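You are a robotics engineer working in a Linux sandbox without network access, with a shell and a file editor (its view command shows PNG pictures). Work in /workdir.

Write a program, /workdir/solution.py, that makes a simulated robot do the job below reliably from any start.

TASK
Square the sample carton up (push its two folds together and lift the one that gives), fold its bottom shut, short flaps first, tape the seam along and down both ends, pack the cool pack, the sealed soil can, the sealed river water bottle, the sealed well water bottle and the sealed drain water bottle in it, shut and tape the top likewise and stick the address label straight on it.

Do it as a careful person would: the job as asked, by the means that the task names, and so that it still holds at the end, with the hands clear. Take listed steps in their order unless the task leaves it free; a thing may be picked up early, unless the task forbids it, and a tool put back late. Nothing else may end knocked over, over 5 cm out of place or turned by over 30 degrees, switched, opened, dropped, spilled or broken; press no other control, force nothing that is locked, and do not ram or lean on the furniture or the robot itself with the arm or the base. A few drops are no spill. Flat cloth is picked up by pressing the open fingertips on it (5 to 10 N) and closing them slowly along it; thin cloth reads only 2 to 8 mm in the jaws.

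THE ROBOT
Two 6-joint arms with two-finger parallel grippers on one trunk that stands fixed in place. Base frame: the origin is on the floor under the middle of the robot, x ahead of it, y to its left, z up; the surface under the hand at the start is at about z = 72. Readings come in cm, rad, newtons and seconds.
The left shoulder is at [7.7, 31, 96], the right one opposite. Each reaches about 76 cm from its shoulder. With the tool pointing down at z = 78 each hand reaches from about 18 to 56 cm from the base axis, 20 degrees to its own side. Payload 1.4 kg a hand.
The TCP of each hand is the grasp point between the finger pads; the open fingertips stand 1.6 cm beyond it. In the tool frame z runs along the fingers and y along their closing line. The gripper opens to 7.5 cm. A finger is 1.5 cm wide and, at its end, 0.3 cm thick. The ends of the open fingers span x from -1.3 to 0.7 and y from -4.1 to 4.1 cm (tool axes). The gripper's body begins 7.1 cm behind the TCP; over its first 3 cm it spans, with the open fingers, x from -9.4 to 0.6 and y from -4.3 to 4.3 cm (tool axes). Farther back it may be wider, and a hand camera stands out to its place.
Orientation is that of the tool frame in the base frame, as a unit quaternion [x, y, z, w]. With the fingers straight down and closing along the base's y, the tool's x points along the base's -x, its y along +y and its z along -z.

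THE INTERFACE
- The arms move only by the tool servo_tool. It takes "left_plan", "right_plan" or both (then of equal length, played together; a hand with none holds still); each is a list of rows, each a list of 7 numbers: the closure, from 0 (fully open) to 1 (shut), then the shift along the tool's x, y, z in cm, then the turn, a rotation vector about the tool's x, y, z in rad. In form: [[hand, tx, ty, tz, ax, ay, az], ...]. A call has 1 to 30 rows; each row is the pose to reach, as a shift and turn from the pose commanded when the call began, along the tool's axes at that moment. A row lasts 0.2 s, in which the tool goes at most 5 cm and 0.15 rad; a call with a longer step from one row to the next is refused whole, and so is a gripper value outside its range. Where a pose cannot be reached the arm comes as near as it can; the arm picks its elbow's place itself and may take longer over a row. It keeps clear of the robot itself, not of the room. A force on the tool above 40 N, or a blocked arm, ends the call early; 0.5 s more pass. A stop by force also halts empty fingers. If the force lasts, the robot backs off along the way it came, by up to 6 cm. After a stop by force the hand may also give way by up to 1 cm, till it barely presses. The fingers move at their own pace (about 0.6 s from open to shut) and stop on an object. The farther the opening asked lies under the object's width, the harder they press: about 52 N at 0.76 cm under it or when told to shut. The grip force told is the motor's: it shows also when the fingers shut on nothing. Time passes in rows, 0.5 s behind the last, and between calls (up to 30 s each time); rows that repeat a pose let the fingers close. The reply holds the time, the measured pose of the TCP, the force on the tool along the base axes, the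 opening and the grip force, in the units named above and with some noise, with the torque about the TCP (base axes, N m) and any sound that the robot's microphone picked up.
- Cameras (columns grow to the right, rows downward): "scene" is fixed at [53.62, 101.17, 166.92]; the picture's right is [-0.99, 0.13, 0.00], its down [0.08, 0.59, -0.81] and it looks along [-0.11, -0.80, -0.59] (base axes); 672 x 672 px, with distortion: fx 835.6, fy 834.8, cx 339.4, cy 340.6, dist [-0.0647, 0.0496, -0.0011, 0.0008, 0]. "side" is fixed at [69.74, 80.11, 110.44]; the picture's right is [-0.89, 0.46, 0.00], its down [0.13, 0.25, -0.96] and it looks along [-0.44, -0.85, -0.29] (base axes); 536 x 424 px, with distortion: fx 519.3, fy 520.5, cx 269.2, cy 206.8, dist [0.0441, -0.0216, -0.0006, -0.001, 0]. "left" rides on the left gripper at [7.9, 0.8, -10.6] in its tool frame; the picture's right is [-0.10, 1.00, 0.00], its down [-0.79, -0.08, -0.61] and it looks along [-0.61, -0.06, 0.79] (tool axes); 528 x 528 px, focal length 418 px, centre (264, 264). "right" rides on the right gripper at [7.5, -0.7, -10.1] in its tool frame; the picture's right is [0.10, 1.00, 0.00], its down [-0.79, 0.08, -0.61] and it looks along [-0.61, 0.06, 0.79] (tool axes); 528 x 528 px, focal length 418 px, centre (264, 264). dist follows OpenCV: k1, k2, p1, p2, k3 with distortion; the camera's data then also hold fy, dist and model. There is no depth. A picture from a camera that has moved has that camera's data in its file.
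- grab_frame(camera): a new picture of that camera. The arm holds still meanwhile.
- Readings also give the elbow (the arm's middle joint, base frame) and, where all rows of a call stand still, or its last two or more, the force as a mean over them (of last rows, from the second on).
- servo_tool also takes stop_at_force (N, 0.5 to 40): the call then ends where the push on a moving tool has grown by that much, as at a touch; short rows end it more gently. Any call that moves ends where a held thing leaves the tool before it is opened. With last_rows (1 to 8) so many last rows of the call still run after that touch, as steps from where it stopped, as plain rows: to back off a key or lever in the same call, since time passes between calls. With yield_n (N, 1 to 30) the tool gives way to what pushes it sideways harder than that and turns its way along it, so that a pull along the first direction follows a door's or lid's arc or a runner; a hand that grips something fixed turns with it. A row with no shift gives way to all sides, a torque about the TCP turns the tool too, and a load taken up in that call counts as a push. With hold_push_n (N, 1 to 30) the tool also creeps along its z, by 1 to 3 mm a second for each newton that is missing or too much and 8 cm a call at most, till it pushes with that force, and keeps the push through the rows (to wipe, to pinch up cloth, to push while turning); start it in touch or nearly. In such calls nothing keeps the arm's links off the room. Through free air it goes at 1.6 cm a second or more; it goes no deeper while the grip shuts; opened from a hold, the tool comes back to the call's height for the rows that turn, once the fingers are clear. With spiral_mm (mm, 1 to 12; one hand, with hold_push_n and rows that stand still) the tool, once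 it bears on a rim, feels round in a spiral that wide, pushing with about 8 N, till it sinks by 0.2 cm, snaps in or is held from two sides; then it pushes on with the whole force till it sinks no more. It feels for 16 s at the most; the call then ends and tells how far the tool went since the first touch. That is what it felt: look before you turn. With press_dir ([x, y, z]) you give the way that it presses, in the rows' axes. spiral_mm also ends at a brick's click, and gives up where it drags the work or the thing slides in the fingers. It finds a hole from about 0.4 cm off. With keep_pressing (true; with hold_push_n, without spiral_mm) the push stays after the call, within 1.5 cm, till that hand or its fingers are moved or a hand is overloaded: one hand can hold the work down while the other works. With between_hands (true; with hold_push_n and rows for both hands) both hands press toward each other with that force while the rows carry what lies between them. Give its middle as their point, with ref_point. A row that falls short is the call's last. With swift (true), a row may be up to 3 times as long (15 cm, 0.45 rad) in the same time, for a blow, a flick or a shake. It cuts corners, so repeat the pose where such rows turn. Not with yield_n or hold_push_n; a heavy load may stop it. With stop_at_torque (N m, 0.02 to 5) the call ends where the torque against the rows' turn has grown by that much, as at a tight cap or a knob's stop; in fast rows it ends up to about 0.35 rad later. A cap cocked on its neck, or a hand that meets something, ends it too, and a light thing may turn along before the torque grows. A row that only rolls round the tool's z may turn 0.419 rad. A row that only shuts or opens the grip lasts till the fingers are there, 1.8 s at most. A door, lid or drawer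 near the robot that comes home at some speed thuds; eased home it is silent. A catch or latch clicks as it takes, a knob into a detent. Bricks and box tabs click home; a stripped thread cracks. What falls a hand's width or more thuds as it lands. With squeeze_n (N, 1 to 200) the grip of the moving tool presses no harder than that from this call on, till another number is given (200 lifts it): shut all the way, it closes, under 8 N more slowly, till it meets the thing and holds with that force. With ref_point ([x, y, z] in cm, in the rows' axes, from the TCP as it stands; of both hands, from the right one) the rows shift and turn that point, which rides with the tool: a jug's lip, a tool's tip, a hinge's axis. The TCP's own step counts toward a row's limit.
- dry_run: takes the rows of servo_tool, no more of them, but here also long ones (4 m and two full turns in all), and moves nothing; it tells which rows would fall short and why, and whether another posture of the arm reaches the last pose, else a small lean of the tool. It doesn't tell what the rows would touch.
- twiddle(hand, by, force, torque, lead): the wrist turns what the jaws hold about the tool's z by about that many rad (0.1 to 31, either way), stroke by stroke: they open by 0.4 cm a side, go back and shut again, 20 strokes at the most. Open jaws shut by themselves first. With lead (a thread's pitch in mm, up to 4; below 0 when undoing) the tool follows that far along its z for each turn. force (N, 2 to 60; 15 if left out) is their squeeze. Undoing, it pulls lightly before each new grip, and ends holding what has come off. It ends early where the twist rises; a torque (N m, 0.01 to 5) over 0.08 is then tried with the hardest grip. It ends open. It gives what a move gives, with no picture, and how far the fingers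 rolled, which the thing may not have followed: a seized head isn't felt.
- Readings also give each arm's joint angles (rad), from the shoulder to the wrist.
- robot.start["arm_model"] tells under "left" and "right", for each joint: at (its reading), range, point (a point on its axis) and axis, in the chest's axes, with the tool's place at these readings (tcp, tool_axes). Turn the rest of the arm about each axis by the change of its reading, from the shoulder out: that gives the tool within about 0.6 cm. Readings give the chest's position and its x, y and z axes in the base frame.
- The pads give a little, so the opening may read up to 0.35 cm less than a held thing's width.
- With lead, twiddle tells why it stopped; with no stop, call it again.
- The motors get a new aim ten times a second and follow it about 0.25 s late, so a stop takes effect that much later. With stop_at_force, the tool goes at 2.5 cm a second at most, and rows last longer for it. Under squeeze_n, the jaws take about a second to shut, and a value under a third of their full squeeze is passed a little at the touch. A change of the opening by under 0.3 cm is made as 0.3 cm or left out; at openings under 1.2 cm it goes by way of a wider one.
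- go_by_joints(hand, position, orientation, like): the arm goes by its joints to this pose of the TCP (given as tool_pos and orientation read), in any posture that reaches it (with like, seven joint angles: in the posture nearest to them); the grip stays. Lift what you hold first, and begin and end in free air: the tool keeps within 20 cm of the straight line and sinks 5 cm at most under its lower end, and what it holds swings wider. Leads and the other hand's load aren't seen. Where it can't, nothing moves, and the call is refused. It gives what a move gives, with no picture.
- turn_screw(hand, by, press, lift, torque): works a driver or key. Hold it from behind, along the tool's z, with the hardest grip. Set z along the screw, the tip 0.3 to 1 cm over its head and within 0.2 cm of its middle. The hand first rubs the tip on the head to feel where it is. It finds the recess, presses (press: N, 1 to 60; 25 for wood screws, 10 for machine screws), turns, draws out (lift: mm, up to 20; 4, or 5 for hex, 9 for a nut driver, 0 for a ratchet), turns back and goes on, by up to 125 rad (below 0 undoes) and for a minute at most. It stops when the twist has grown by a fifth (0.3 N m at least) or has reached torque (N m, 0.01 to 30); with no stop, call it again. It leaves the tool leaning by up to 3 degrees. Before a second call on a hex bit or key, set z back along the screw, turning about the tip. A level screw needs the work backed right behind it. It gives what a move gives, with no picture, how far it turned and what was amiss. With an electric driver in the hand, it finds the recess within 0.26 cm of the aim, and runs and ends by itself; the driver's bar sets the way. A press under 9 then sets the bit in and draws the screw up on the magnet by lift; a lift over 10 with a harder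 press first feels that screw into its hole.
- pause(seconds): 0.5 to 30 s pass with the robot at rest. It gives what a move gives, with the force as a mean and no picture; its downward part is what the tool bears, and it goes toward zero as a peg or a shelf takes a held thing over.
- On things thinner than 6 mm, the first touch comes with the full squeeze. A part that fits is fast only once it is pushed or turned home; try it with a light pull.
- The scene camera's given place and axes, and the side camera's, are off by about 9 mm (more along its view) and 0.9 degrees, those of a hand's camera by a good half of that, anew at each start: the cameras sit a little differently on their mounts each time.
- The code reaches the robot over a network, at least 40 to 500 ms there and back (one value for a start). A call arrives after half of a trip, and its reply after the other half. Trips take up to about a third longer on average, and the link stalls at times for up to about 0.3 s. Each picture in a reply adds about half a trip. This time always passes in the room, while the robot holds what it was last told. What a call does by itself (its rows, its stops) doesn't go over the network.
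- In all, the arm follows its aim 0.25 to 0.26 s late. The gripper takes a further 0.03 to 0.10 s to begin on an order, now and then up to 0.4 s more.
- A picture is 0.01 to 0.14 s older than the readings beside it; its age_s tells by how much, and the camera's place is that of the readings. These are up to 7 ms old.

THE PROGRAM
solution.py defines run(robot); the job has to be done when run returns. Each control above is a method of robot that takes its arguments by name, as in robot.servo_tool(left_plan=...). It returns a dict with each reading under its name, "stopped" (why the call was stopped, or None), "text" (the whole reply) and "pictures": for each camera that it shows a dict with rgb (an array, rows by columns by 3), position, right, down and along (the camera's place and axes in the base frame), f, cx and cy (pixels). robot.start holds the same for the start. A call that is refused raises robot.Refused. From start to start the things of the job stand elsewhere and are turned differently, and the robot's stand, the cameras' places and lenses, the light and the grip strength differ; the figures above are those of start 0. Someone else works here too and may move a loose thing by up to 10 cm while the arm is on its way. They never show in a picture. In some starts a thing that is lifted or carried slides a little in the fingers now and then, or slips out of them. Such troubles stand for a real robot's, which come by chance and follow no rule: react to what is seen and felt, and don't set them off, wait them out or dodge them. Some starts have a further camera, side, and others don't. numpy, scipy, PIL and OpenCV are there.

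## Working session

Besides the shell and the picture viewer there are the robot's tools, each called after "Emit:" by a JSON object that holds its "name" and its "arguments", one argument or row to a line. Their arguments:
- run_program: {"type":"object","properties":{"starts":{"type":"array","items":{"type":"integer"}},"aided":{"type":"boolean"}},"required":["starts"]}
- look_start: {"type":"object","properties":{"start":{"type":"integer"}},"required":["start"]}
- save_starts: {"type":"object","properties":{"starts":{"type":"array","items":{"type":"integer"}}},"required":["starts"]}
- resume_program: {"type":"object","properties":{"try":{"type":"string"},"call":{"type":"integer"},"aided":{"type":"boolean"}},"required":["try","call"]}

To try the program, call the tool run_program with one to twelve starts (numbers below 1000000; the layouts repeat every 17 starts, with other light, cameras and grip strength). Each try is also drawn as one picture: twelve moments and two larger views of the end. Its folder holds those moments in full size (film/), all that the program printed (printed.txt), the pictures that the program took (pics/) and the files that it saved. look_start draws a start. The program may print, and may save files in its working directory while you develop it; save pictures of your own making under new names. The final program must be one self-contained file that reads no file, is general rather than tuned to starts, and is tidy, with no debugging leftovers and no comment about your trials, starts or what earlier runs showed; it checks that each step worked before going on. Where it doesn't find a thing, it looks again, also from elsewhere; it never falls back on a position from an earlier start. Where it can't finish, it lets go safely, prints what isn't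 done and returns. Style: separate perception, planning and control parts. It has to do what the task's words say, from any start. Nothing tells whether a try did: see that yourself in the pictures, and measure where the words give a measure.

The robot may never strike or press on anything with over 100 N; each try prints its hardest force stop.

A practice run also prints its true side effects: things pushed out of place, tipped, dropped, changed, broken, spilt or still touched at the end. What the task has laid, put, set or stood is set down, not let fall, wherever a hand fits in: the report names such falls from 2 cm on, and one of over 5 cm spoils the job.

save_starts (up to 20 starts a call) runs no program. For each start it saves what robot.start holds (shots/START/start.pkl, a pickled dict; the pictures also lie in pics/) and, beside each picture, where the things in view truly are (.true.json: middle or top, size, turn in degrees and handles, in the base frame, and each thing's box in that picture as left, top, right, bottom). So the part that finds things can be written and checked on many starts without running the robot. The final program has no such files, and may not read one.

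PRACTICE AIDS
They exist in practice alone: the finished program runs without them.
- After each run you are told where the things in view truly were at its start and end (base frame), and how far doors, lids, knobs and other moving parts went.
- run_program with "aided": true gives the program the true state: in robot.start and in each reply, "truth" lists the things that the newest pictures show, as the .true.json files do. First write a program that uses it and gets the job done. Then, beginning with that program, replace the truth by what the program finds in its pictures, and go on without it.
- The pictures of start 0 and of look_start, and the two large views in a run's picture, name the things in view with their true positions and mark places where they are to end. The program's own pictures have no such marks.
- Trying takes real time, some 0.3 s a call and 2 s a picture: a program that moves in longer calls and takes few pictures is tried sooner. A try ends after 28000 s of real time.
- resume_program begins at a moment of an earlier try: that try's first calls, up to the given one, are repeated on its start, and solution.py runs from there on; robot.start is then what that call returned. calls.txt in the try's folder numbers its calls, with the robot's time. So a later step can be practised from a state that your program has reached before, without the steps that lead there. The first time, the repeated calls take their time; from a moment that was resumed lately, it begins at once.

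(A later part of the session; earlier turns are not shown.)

```bash
cd /workdir; ls; ls src dev tmp runs | head -150; wc -l src/*.py dev/*.py
```

```text
dev
pics
runs
shots
solution.py
src
start0
tmp
dev:
__pycache__
arm.py
base.py
build
col.py
crop.py
ctl.py
devrun.py
dry.py
exp.py
fold.py
gun.py
kin.py
lg
mont.py
resume.txt
sol.py
stub.py
todo.py

runs:
002_start9
003_start9
004_start7
005_start7
006_start7
007_start7
008_start7
009_start7
010_start7
011_start7
012_start7
013_start7
014_start7
015_start7
016_start7
017_start7
018_start7
019_start7
020_start7
021_start7
022_start7
023_start7
024_start7
025_start7
026_start7
027_start7
028_start7
029_start7
030_start7
031_start7
032_start7
033_start7
034_start7
035_start7
036_start7
037_start7
038_start7
039_start7
040_start7
041_start7
042_start7
043_start7
044_start7
045_start7
046_start7
047_start7
048_start7
049_start7
050_start7
051_start3
051_start7
052_start0
052_start1
052_start2
052_start3
052_start4
052_start5
052_start6
052_start7
052_start9
053_start10
053_start11
053_start12
053_start13
053_start14
053_start15
053_start16
053_start8

src:
a_geometry.py
b_robot.py
b_things.py
c_control.py
d_perception.py
e_planning.py
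j_job.py

tmp:
a.txt
b.txt
cal.py
cal2.py
cal3.py
cal4.py
colstat.py
data.pkl
dry2.py
fing.py
fitf.py
fitk.py
hs.py
lay.py
leaf.py
lf.py
m0.png
m1.png
m2.png
maps.py
obs.pkl
off.py
ref.pkl
s.py
scene.png
t1.py
tp.py
v00.png
v01.png
v02.png
v03.png
v04.png
v05.png
v06.png
v07.png
v08.png
v09.png
v10.png
v11.png
v12.png
v13.png
v14.png
v15.png
v16.png
v17.png
v18.png
v19.png
z.png
z2.png
   219 src/a_geometry.py
   128 src/b_robot.py
   175 src/b_things.py
   182 src/c_control.py
   383 src/d_perception.py
   160 src/e_planning.py
   123 src/j_job.py
   184 dev/arm.py
    36 dev/base.py
    32 dev/col.py
     7 dev/crop.py
   143 dev/ctl.py
    61 dev/devrun.py
    25 dev/dry.py
    24 dev/exp.py
    30 dev/fold.py
    22 dev/gun.py
    51 dev/kin.py
    17 dev/mont.py
  1370 dev/sol.py
     3 dev/stub.py
     6 dev/todo.py
  3381 total
```

```bash
cd /workdir; cat src/a_geometry.py src/b_robot.py src/b_things.py
```

```text
"""Erect, tape, pack, close and label the sample carton with two soft arms.

The program has five parts: geometry, models (robot and things), control, perception and planning,
followed by the job itself. Lengths are in cm and forces in N. Joint angles are in rad, all other
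angles in degrees.
"""
import itertools
import math

import cv2
import numpy as np
from scipy.optimize import least_squares
from scipy.sparse.csgraph import dijkstra
from scipy.spatial.transform import Rotation

# =====================================================================================================
# Geometry
# =====================================================================================================

X, Y, Z = np.eye(3)
ZERO = np.zeros(3)
TABLE_Z = 72.0
LEFT, RIGHT = 'left', 'right'
HANDS = (LEFT, RIGHT)
OTHER = {LEFT: RIGHT, RIGHT: LEFT}


class Setback(Exception):
    """A step did not work out."""


def norm(v):
    return np.linalg.norm(v, axis=-1)


def unit(v):
    v = np.asarray(v, float)
    return v / norm(v)[..., None]


def sin(degrees):
    return np.sin(np.radians(degrees))


def cos(degrees):
    return np.cos(np.radians(degrees))


def wrap(degrees, period=360):
    return (degrees + period / 2) % period - period / 2


def heading(degrees):
    """The level unit vector of a compass direction."""
    return np.stack([cos(degrees), sin(degrees), 0 * cos(degrees)], -1)


def bearing(v):
    return np.degrees(np.arctan2(v[..., 1], v[..., 0]))


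def spin(axis, radians):
    """Rotation matrices about coordinate axis 0, 1 or 2, for any array of angles."""
    c, s = np.cos(radians), np.sin(radians)
    i, j = (axis + 1) % 3, (axis + 2) % 3
    out = np.zeros(np.shape(radians) + (3, 3))
    out[..., axis, axis] = 1
    out[..., i, i], out[..., i, j], out[..., j, i], out[..., j, j] = c, -s, s, c
    return out


def turn(axis, degrees):
    return from_rotvec(np.asarray(axis, float) * math.radians(degrees))


def from_rotvec(v):
    return Rotation.from_rotvec(v).as_matrix()


def to_rotvec(rot):
    return Rotation.from_matrix(rot).as_rotvec()


def apply(rot, v):
    return (rot @ np.asarray(v, float)[..., None])[..., 0]


def aim(head, dip, roll=0):
    """Tool orientation: fingers point to `head`, `dip` below level; unrolled, they close level."""
    return spin(2, np.radians(head)) @ spin(1, np.radians(90 + np.asarray(dip))) @ spin(2, np.radians(roll))


def grid(*axes):
    return np.array(list(itertools.product(*axes)), float)


class Place:
    """A position and direction on the table, with level axes u and v."""

    def __init__(self, x=0.0, y=0.0, yaw=0.0):
        self.origin = np.array([x, y, TABLE_Z], float)
        self.yaw = float(yaw)
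        self.rot = spin(2, math.radians(yaw))
        self.u, self.v = self.rot[:, 0], self.rot[:, 1]

    @property
    def numbers(self):
        return np.array([*self.origin[:2], self.yaw])

    def at(self, u, v=0.0, height=0.0):
        return self.origin + u * self.u + v * self.v + height * Z

    def world(self, points):
        return self.origin + np.asarray(points, float) @ self.rot.T

    def local(self, points):
        return (np.asarray(points, float) - self.origin) @ self.rot

    def aim(self, head, dip, roll=0):
        return aim(self.yaw + head, dip, roll)

    def moved(self, u=0.0, v=0.0, yaw=0.0):
        return Place(*self.at(u, v)[:2], self.yaw + yaw)

    def toward(self, other, share):
        step = other.numbers - self.numbers
        return Place(*(self.numbers + share * np.array([step[0], step[1], wrap(step[2])])))

    def distance(self, other):
        return float(norm(self.origin - other.origin))


class Solid:
    """A block, whose upright edges may be rounded by `radius`; an obstacle for the arms."""

    def __init__(self, centre, half, rot=np.eye(3), radius=0.0):
        self.centre, self.half = np.array(centre, float), np.array(half, float)
        self.rot, self.radius = rot, radius

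    @classmethod
    def on(cls, place, us, vs, heights, radius=0.0):
        """The block that spans these ranges in a place's axes."""
        spans = np.array([us, vs, heights], float)
        return cls(place.world(spans.mean(1)), np.ptp(spans, axis=1) / 2, place.rot, radius)

    @classmethod
    def post(cls, x, y, radius, bottom, top):
        return cls([x, y, (bottom + top) / 2], [0, 0, (top - bottom) / 2], radius=radius)

    def distance(self, points):
        d = np.abs((points - self.centre) @ self.rot) - self.half
        a, b, up = d[..., 0], d[..., 1], d[..., 2]
        out = np.hypot(np.maximum(a, 0), np.maximum(b, 0)) + np.minimum(np.maximum(a, b), 0) - self.radius
        return np.hypot(np.maximum(out, 0), np.maximum(up, 0)) + np.minimum(np.maximum(out, up), 0)


def clearance(centres, radii, solids):
    """Least distance of sets of spheres (..., n, 3) from the solids."""
    least = np.full(centres.shape[:-2], 99.0)
    for solid in solids:
        least = np.minimum(least, (solid.distance(centres) - radii).min(-1))
    return least


def separation(centres, radii, other_centres, other_radii):
    """Least distance between two sets of spheres."""
    squares = ((centres ** 2).sum(-1)[..., :, None] + (other_centres ** 2).sum(-1)[..., None, :]
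               - 2 * centres @ np.swapaxes(other_centres, -1, -2))
    return (np.sqrt(np.maximum(squares, 0)) - radii[:, None] - other_radii).min((-1, -2))


TIP = np.array([0.1, 0.0, 1.6])          # the shut fingertips in the tool frame


class Target:
    """A pose of the TCP with the finger gap (None: as it is) and the wrench to exert there."""

    def __init__(self, pos, rot, gap=None, wrench=np.zeros(6)):
        self.pos, self.rot, self.gap, self.wrench = np.array(pos, float), rot, gap, wrench

    @classmethod
    def tip(cls, point, rot, gap=None, offset=TIP):
        """The pose that brings a point of the tool, by default the fingertips, to `point`."""
        return cls(np.asarray(point, float) - rot @ offset, rot, gap)

    def point(self, offset=TIP):
        return self.pos + self.rot @ offset

    def shifted(self, shift):
        return Target(self.pos + shift, self.rot, self.gap, self.wrench)

    def raised(self, height):
        return self.shifted(height * Z)

    def backed(self, distance):
        return self.shifted(-distance * self.rot[:, 2])

    def opened(self, gap):
        return Target(self.pos, self.rot, gap, self.wrench)

    def slack(self):
        return Target(self.pos, self.rot, self.gap)

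    def pushing(self, force, moment=ZERO, at=TIP):
        """The same pose, exerting `force` at a point of the tool and `moment` (N m)."""
        return Target(self.pos, self.rot, self.gap, np.r_[force, np.cross(self.rot @ at / 100, force) + moment])

    def carried(self, source, goal):
        """This pose after what it holds has gone from one place to another."""
        change = goal.rot @ source.rot.T
        wrench = np.r_[change @ self.wrench[:3], change @ self.wrench[3:]]
        return Target(goal.world(source.local(self.pos)), change @ self.rot, self.gap, wrench)

    def toward(self, other, share):
        rot = self.rot @ from_rotvec(share * to_rotvec(self.rot.T @ other.rot))
        return Target(self.pos + share * (other.pos - self.pos), rot, self.gap + share * (other.gap - self.gap),
                      self.wrench + share * (other.wrench - self.wrench))


# =====================================================================================================
# Model of the robot
# =====================================================================================================

JOINT_LOW = np.array([-2.583, -1.536, 0.035, -1.536, 0.035, -2.059])
JOINT_HIGH = np.array([3.019, 2.059, 3.054, 1.536, 3.107, 2.059])
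STIFFNESS = np.array([80, 80, 80, 10, 10, 10.0])                    # N m / rad
STICTION = np.radians([0.3, 0.55, 0.5, 0.35, 0.5, 0.45])            # how far a moving joint trails
FLEX = np.array([1, 1, 1, 3, 3, 3]) / 1000                          # rad / N m, unseen by the motors
PLAY = np.array([2.6, 2.6, 2.6, 2, 4.5, 4.5]) / 1000                # rad to either side, unseen too
UPPER_ARM, FOREARM, WRIST = 26.4, np.array([24.5, 0, 6.0]), 7.4
TCP = np.array([4.4, 0, 16.63])                                     # from the wrist, in tool axes
FULL_GAP = 7.5

# Spheres that cover the hand: x, y, z, radius. A finger's y counts from its pad.
FINGER = np.array([
    [0.1, 0.2, 1.15, 0.5], [-0.1, 0.3, 0.2, 0.75], [-1.4, 0.3, -0.3, 0.6], [-0.3, 0.5, -1.2, 1.0],
    [-2.4, 0.5, -1.4, 0.9], [-0.6, 0.9, -2.9, 1.4], [-3.0, 0.8, -3.0, 1.3], [-5.2, 0.8, -3.4, 1.1],
    [-7.3, 1.0, -4.4, 1.1], [-0.8, 1.4, -5.0, 1.7], [-3.5, 1.4, -5.0, 1.7], [-6.2, 1.4, -5.4, 1.6],
    [-8.4, 1.5, -5.2, 1.3], [-0.9, 2.0, -6.6, 1.7], [-8.0, 2.0, -6.4, 1.6]])
PALM = np.array([[x, y, -7.6, 1.9] for x in (-1, -4.4, -7.8) for y in (-3, 0, 3)] + [
    [-8, 0, -10.3, 2], [-4.4, 0, -11, 3.1], [-4.4, 0, -14, 3.1], [-4.4, 0, -17, 3.3],
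    [1, 0, -12.2, 0.9], [4.5, 0, -12.2, 0.9], [8.2, 0, -12, 1.9]])
HAND = np.vstack([FINGER, FINGER * [1, -1, 1, 1], PALM])
HAND_SIDE = np.r_[np.ones(len(FINGER)), -np.ones(len(FINGER)), np.zeros(len(PALM))]
RADII = np.r_[HAND[:, 3], 3.3, 3.3, 3.5, 4.0, [3.2] * 5, 4.5, [3.3] * 4]
FROM_TIP = np.r_[norm(HAND[:, :3] - TIP), np.full(len(RADII) - len(HAND), 20.0)]

BEAM = Solid([3.8, 0, 82.4], [11.9, 43.3, 2.6])
TRUNK = [BEAM, Solid.post(0, 0, 6.5, 0, 85), Solid.post(-3.5, 0, 2.5, 85, 170)]
SHOULDERS = [Solid.post(6, y, 4.5, 85, 99) for y in (30, -30)]


def hand_spheres(pos, rot, gap):
    local = HAND[:, :3] + np.asarray(gap, float)[..., None, None] / 2 * HAND_SIDE[:, None] * Y
    return pos[..., None, :] + local @ np.swapaxes(rot, -1, -2)


class Arm:
    """Kinematics of one arm. Methods take single postures or arrays of them."""

    def __init__(self, side):
        self.sign = -1 if side == LEFT else 1
        self.base = np.array([6.0, -30.0 * self.sign, 96.0])
        self.offset = np.zeros(6)            # true joint angles less their readings

    def chain(self, q):
        """Points on the six joint axes, the axes, the forearm's axes and the tool's."""
        yaw = spin(2, self.sign * q[..., 0])
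        shoulder = self.base + 2 * yaw[..., 0]
        elbow = shoulder + UPPER_ARM * (yaw @ spin(1, q[..., 1]))[..., 2]
        forearm = yaw @ spin(1, q[..., 1] + q[..., 2] - math.pi / 2)
        knuckle = elbow + forearm @ FOREARM
        link = forearm @ spin(1, q[..., 3])
        wrist = knuckle + WRIST * link[..., 0]
        tool = (link @ spin(2, self.sign * (math.pi / 2 - q[..., 4])) @ spin(0, self.sign * q[..., 5])
                @ spin(1, math.pi / 2))
        points = np.stack([self.base + 0 * wrist, shoulder, elbow, knuckle, wrist, wrist], -2)
        axes = np.stack([self.sign * yaw[..., 2], yaw[..., 1], yaw[..., 1], yaw[..., 1],
                         -self.sign * link[..., 2], self.sign * tool[..., 2]], -2)
        return points, axes, forearm, tool

    def pose(self, q):
        points, _, _, tool = self.chain(q)
        return points[..., 5, :] + tool @ TCP, tool

    def solve(self, pos, rot):
        """Joint angles for a pose, and how far (rad) they keep from the arm's limits."""
        d = pos - rot @ TCP - self.base
        yaw = np.arctan2(d[..., 1], d[..., 0])
        out = heading(np.degrees(yaw))
        x, y, z = (np.broadcast_to(rot[..., i], d.shape) for i in range(3))
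        sideways = np.arcsin(np.clip((z * np.cross(Z, out)).sum(-1), -1, 1))
        dip = np.arctan2(-z[..., 2], (z * out).sum(-1))
        radial = np.hypot(d[..., 0], d[..., 1]) - 2 - WRIST * np.cos(dip)
        rise = d[..., 2] + WRIST * np.sin(dip)
        span, length = np.hypot(radial, rise), norm(FOREARM)
        bend = np.arccos(np.clip((span ** 2 - UPPER_ARM ** 2 - length ** 2) / (2 * UPPER_ARM * length), -1, 1))
        lift = np.arctan2(radial, rise) - np.arctan2(length * np.sin(bend), UPPER_ARM + length * np.cos(bend))
        elbow = bend + math.atan2(FOREARM[2], FOREARM[0])
        up = out * np.sin(dip)[..., None] + Z * np.cos(dip)[..., None]
        roll = np.arctan2((y * up).sum(-1), -(x * up).sum(-1))
        pitch = wrap(dip - lift - elbow + math.pi / 2, 2 * math.pi)
        q = np.stack([self.sign * yaw, lift, elbow, pitch, math.pi / 2 - self.sign * sideways,
                      self.sign * roll], -1)
        return q, np.minimum(self.leeway(q), (UPPER_ARM + length - span) / 10)

    def leeway(self, q):
        reading = q - self.offset
        return np.minimum(reading - JOINT_LOW, JOINT_HIGH - reading).min(-1)

    def torques(self, q, wrench):
        """Joint torques (N m) that exert a wrench at the TCP."""
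        points, axes, _, tool = self.chain(q)
        lever = ((points[..., 5, :] + tool @ TCP)[..., None, :] - points) / 100
        return (axes * (np.cross(lever, wrench[..., None, :3]) + wrench[..., None, 3:])).sum(-1)

    def weight_torques(self, q):
        """Joint torques (N m) that bear the arm's own weight."""
        points, axes, _, tool = self.chain(q)
        shoulder, elbow, knuckle, wrist = (points[..., i, :] for i in range(1, 5))
        links = ((12.0, (shoulder + elbow) / 2, 2), (8.5, (elbow + knuckle) / 2, 3),
                 (4.5, (knuckle + wrist) / 2, 4), (9.0, wrist + 5 * tool[..., 2], 6))
        return sum(weight * (axes * np.cross(centre[..., None, :] - points, Z / 100)).sum(-1)
                   * (np.arange(6) < bearers) for weight, centre, bearers in links)

    def bending(self, q, wrench, drag):
        """True joint angles less their readings, in this posture and under this wrench."""
        torques = self.weight_torques(q) + self.torques(q, wrench)
        return self.offset - FLEX * torques - PLAY * np.tanh(torques / 0.12 + drag * [3, 0, 0, 0, 0, 0])

    def spheres(self, q, gap=0.0):
        """Centres of the spheres that cover the hand and the arm; RADII has their sizes."""
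        points, axes, forearm, tool = self.chain(q)
        shoulder, elbow, knuckle, wrist = (points[..., i, :] for i in range(1, 5))
        up, crook = -self.sign * axes[..., 4, :], elbow + FOREARM[2] * forearm[..., 2]
        links = ([wrist + 3.5 * up, wrist + 6.5 * up, (wrist + knuckle) / 2 + 2 * up]
                 + [knuckle + (crook - knuckle) * t for t in np.arange(6) / 5]
                 + [elbow + (shoulder - elbow) * t for t in np.arange(5) / 5])
        return np.concatenate([hand_spheres(wrist + tool @ TCP, tool, gap), np.stack(links, -2)], -2)


def trunk_clearance(spheres):
    outer = len(HAND) + 6
    return np.minimum(clearance(spheres, RADII, TRUNK),
                      clearance(spheres[..., :outer, :], RADII[:outer], SHOULDERS))


# =====================================================================================================
# Models of the things
# =====================================================================================================

# Classes of pixels. HIDDEN is whatever the robot covers or the picture doesn't hold.
PLAIN, TABLE, CARD, RED, GREEN, BLUE, AZURE, DARK, PALE, HIDDEN = range(10)
SEEN, DULL = frozenset(range(HIDDEN)), frozenset((PLAIN, DARK))


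def cuboid(us, vs, heights):
    return grid(us, vs, heights)


def drum(u, v, radius, heights):
    rim = radius * heading(np.arange(0, 360, 22.5)) + [u, v, 0]
    return np.vstack([rim + height * Z for height in heights])


def patch(us, vs, height, step=2.0):
    return grid(*(np.linspace(*span, 1 + math.ceil(np.ptp(span) / step)) for span in (us, vs)), [height])


def ring(u, v, radii, height):
    return np.vstack([radius * heading(np.arange(0, 360, 45) + 22.5 * i) + [u, v, height]
                      for i, radius in enumerate(radii)])


def border(us, vs, height, step=3.0):
    return np.vstack([patch(us, (v, v), height, step) for v in vs] + [patch((u, u), vs, height, step) for u in us])


class Thing:
    """A rigid thing on the table.

    pattern: groups of (points, the classes seen there), by which it is searched for.
    outlines: (convex pieces, their classes, the classes beside them), by which it is measured.
    blocks: (u range, v range, heights, rounding) that it fills.
    period: the turn that brings it onto itself; 0 if it is round.
    """

    def __init__(self, name, pattern, outlines, blocks, period):
        self.name, self.pattern, self.outlines, self.blocks, self.period = name, pattern, outlines, blocks, period
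        self.radius = max(math.hypot(np.abs(us).max(), np.abs(vs).max()) + extra for us, vs, _, extra in blocks)
        self.place = None

    def solids(self, place=None):
        return [Solid.on(place or self.place, *block) for block in self.blocks]


class Item(Thing):
    """A thing to pack; the fingertips take it `grip_height` over its foot, where it is `width` wide."""

    def __init__(self, name, pattern, outlines, block, period, width, grip_height, weight):
        super().__init__(name, pattern, outlines, [block], period)
        self.width, self.grip_height, self.weight = width, grip_height, weight
        self.height = block[2][1]


def make_bottle(name, colour):
    pattern = [(ring(0, 0, (0.5, 1.0), 7.2), {colour}), (ring(0, 0, (2.9, 3.4), 7.2), SEEN - {colour})]
    outlines = [([drum(0, 0, 1.53, (6.15, 7.6))], {colour}, SEEN - {colour, DARK})]
    return Item(name, pattern, outlines, ((0, 0), (0, 0), (0, 7.6), 1.95), 0, 3.0, 6.1, 0.8)


def make_can():
    pattern = [(ring(0, 0, (0.8, 1.5, 2.1), 3.2), {PALE}), (ring(0, 0, (4.0, 4.6), 3.2), {TABLE})]
    outlines = [([drum(0, 0, 2.7, (0, 3.2))], SEEN - {TABLE}, {TABLE})]
    return Item('soil can', pattern, outlines, ((0, 0), (0, 0), (0, 3.2), 2.7), 0, 5.4, 1.0, 1.0)


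def make_cool_pack():
    pattern = [(patch((-4, 4), (-1.9, 1.9), 2.4, 1.3), {AZURE}),
               (border((-6.2, 6.2), (-3.9, 3.9), 2.0), SEEN - {AZURE})]
    outlines = [([cuboid((-4.7, 4.7), (-2.3, 2.3), (0, 2.4)), cuboid((-4.9, 4.9), (-2.6, 2.6), (0.5, 1.9))],
                 {AZURE}, {TABLE})]
    return Item('cool pack', pattern, outlines, ((-5.8, 5.8), (-2.6, 2.6), (0, 2.4), 0), 180, 5.2, 0.5, 1.3)


class Table:
    """The table top. A wall stands behind it, and other furniture may stand at its sides."""

    def __init__(self, place, half):
        self.place, self.half = place, half

    def inset(self, points):
        """How far points lie within the top's edges."""
        return (self.half - np.abs(self.place.local(points)[..., :2])).min(-1)

    def surroundings(self):
        depth, width = self.half
        return [Solid.on(self.place, (depth + 3, depth + 60), (-200, 200), (-70, 150))] + [
            Solid.on(self.place, (8 - depth, depth + 3), (side * (width + 9), side * (width + 90)), (-70, 14))
            for side in (-1, 1)]


class Leaflet(Thing):
    """The instruction card; it faces along -v and leans back."""

    WIDTH, FOOT, HEIGHT, LEAN = 21.0, 9.65, 26.5, 30

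    def __init__(self):
        def face(us, height):
            v = height * sin(self.LEAN) / cos(self.LEAN) - self.FOOT
            return patch(us, (v, v), height, 4.0)

        across = -self.WIDTH, self.WIDTH
        pattern = [(face((-19, 19), height), {PALE, CARD, PLAIN}) for height in (2.0, 10.0, 20.0)] + [
            (patch((-19, 19), (-11.5, -11.5), 0.0, 4.0), {TABLE}),
            (np.vstack([patch((u, u), (-10, 2), 0.0, 3.0) for u in (-23, 23)]), {TABLE})]
        pieces = [np.vstack([face(across, height)[[0, -1]] for height in (0, self.HEIGHT)]),
                  cuboid(across, (-self.FOOT, self.FOOT), (0.2,))]
        super().__init__('leaflet', pattern, [(pieces, {PALE, PLAIN}, {TABLE})],
                         [(across, (-self.FOOT, self.FOOT), (0, 0.4), 0), (across, (2, 7), (0, 19), 0)], 360)

    def solids(self, place=None):
        place, slope = place or self.place, self.HEIGHT / cos(self.LEAN) / 2
        rot = place.rot @ spin(0, math.radians(-self.LEAN))
        face = Solid(place.at(0, -self.FOOT) + rot @ [0, 0.3, slope], [self.WIDTH, 0.3, slope], rot)
        return super().solids(place) + [face]


LABEL_HEIGHT, LABEL_LENGTH = 7.5, 11.4


def make_feeder():
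    """The feeder, placed by its label: the label's free end points along -v."""
    pattern = [(patch((-3, 3), (-5, 3), LABEL_HEIGHT), {PALE}),
               (patch((-3, 3), (4.7, 4.7), LABEL_HEIGHT), {BLUE, AZURE}),
               (np.vstack([patch((u, u), (0, 7), LABEL_HEIGHT) for u in (-4.9, 4.9)]), DULL),
               (patch((-3, 3), (7.2, 7.2), LABEL_HEIGHT), DULL)]
    outlines = [([cuboid((-3.8, 3.8), (-5.7, 5.7), (LABEL_HEIGHT,))], {PALE, BLUE, AZURE}, DULL | {TABLE})]
    return Thing('address label', pattern, outlines, [((-6, 6), (-3.3, 8.5), (0, 7.5), 0)], 360)


GUN_MID = 2.9                                                       # height of the lying gun's middle plane
ROLLER, ROLL = np.array([14.15, -5.05, 0.0]), np.array([3.3, 0.9, 0.0])
ROLLER_RADIUS = 1.2
GUN_SPHERES = np.array(
    [[u, -1.7, 0, 1.9] for u in (-14, -11, -8, -5)]
    + [[*(ROLL + 3.2 * heading(angle) + side * Z), 2.3] for angle in range(0, 360, 45) for side in (-1, 1)]
    + [[u, v, side, 1.5] for u, v in (ROLLER[:2], (12.8, -3.2), (10.5, -3)) for side in (-1.6, 1.6)])


def make_gun():
    """The tape gun on its side; u runs from the handle to the head."""
    pattern = [(ring(*ROLL[:2], (1.5, 3.0), 5.3), {RED}), (ring(*ROLL[:2], (4.5, 4.7), 5.3), {CARD}),
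               (patch((-14, -4.5), (-1.7, -1.7), 4.2, 1.0), {RED}), (ring(*ROLLER[:2], (0.5,), 5.0), DULL),
               (np.vstack([ring(*ROLLER[:2], (2.6,), 4.0)[[0, 6, 7]], ring(*ROLL[:2], (7.0,), 4.0)[1:4]]), {TABLE})]
    outlines = [([drum(*ROLL[:2], 3.75, (5.3,))], {RED}, {CARD}),
                ([cuboid((-15.2, -3.5), (-2.7, -0.7), (1.5, 4.3))], {RED}, {TABLE}),
                ([drum(*ROLL[:2], 5.35, (0.5, 5.3))], {CARD}, {TABLE}),
                ([drum(*ROLLER[:2], ROLLER_RADIUS, (0.4, 5.4))], DULL, {TABLE})]
    blocks = [((-15.4, -2), (-2.8, -0.6), (0, 4.5), 0), ((3.3, 3.3), (0.9, 0.9), (0, 5.8), 5.35),
              ((8, 15.4), (-6.3, -1.5), (0, 5.6), 0)]
    return Thing('tape gun', pattern, outlines, blocks, 360)


HALF_LENGTH, HALF_WIDTH, BOARD = 11.7, 8.18, 0.36                   # of the walls' middle planes
FLAP, LONG_HINGE, SHORT_HINGE = 8.05, 5.07, 4.7                     # hinges: from the walls' middle
FLAT_ENDS, FLAT_SIDE = (-11.55, 27.6), LONG_HINGE + FLAP


def make_flat_carton():
    """The flat carton, placed by its lower long wall: folds at u = FLAT_ENDS, bottom flaps along -v."""
    inner = (FLAT_ENDS[0] + 1.5, FLAT_ENDS[1] - 1.5), (1.5 - FLAT_SIDE, FLAT_SIDE - 1.5)
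    outer = (FLAT_ENDS[0] - 1.5, FLAT_ENDS[1] + 1.5), (-1.5 - FLAT_SIDE, FLAT_SIDE + 1.5)
    pattern = [(border(*inner, 1.0, 4.0), {CARD}), (border(*outer, 0.5, 4.0), SEEN - {CARD})]
    pieces = [cuboid(FLAT_ENDS, (-LONG_HINGE, LONG_HINGE), (0, 0.7)),
              cuboid((-11.3, 11.3), (-FLAT_SIDE, FLAT_SIDE), (0, 0.36)),
              cuboid((4.7, 27.3), (-FLAT_SIDE, FLAT_SIDE), (0.9, 1.25)),
              cuboid((-11.3, 27.3), (-12.75, 12.75), (0.4, 0.8))]
    blocks = [(FLAT_ENDS, (-FLAT_SIDE, FLAT_SIDE), (0, 1.3), 0)]
    return Thing('carton', pattern, [(pieces, {CARD}, {TABLE, PLAIN, PALE})], blocks, 360)
```

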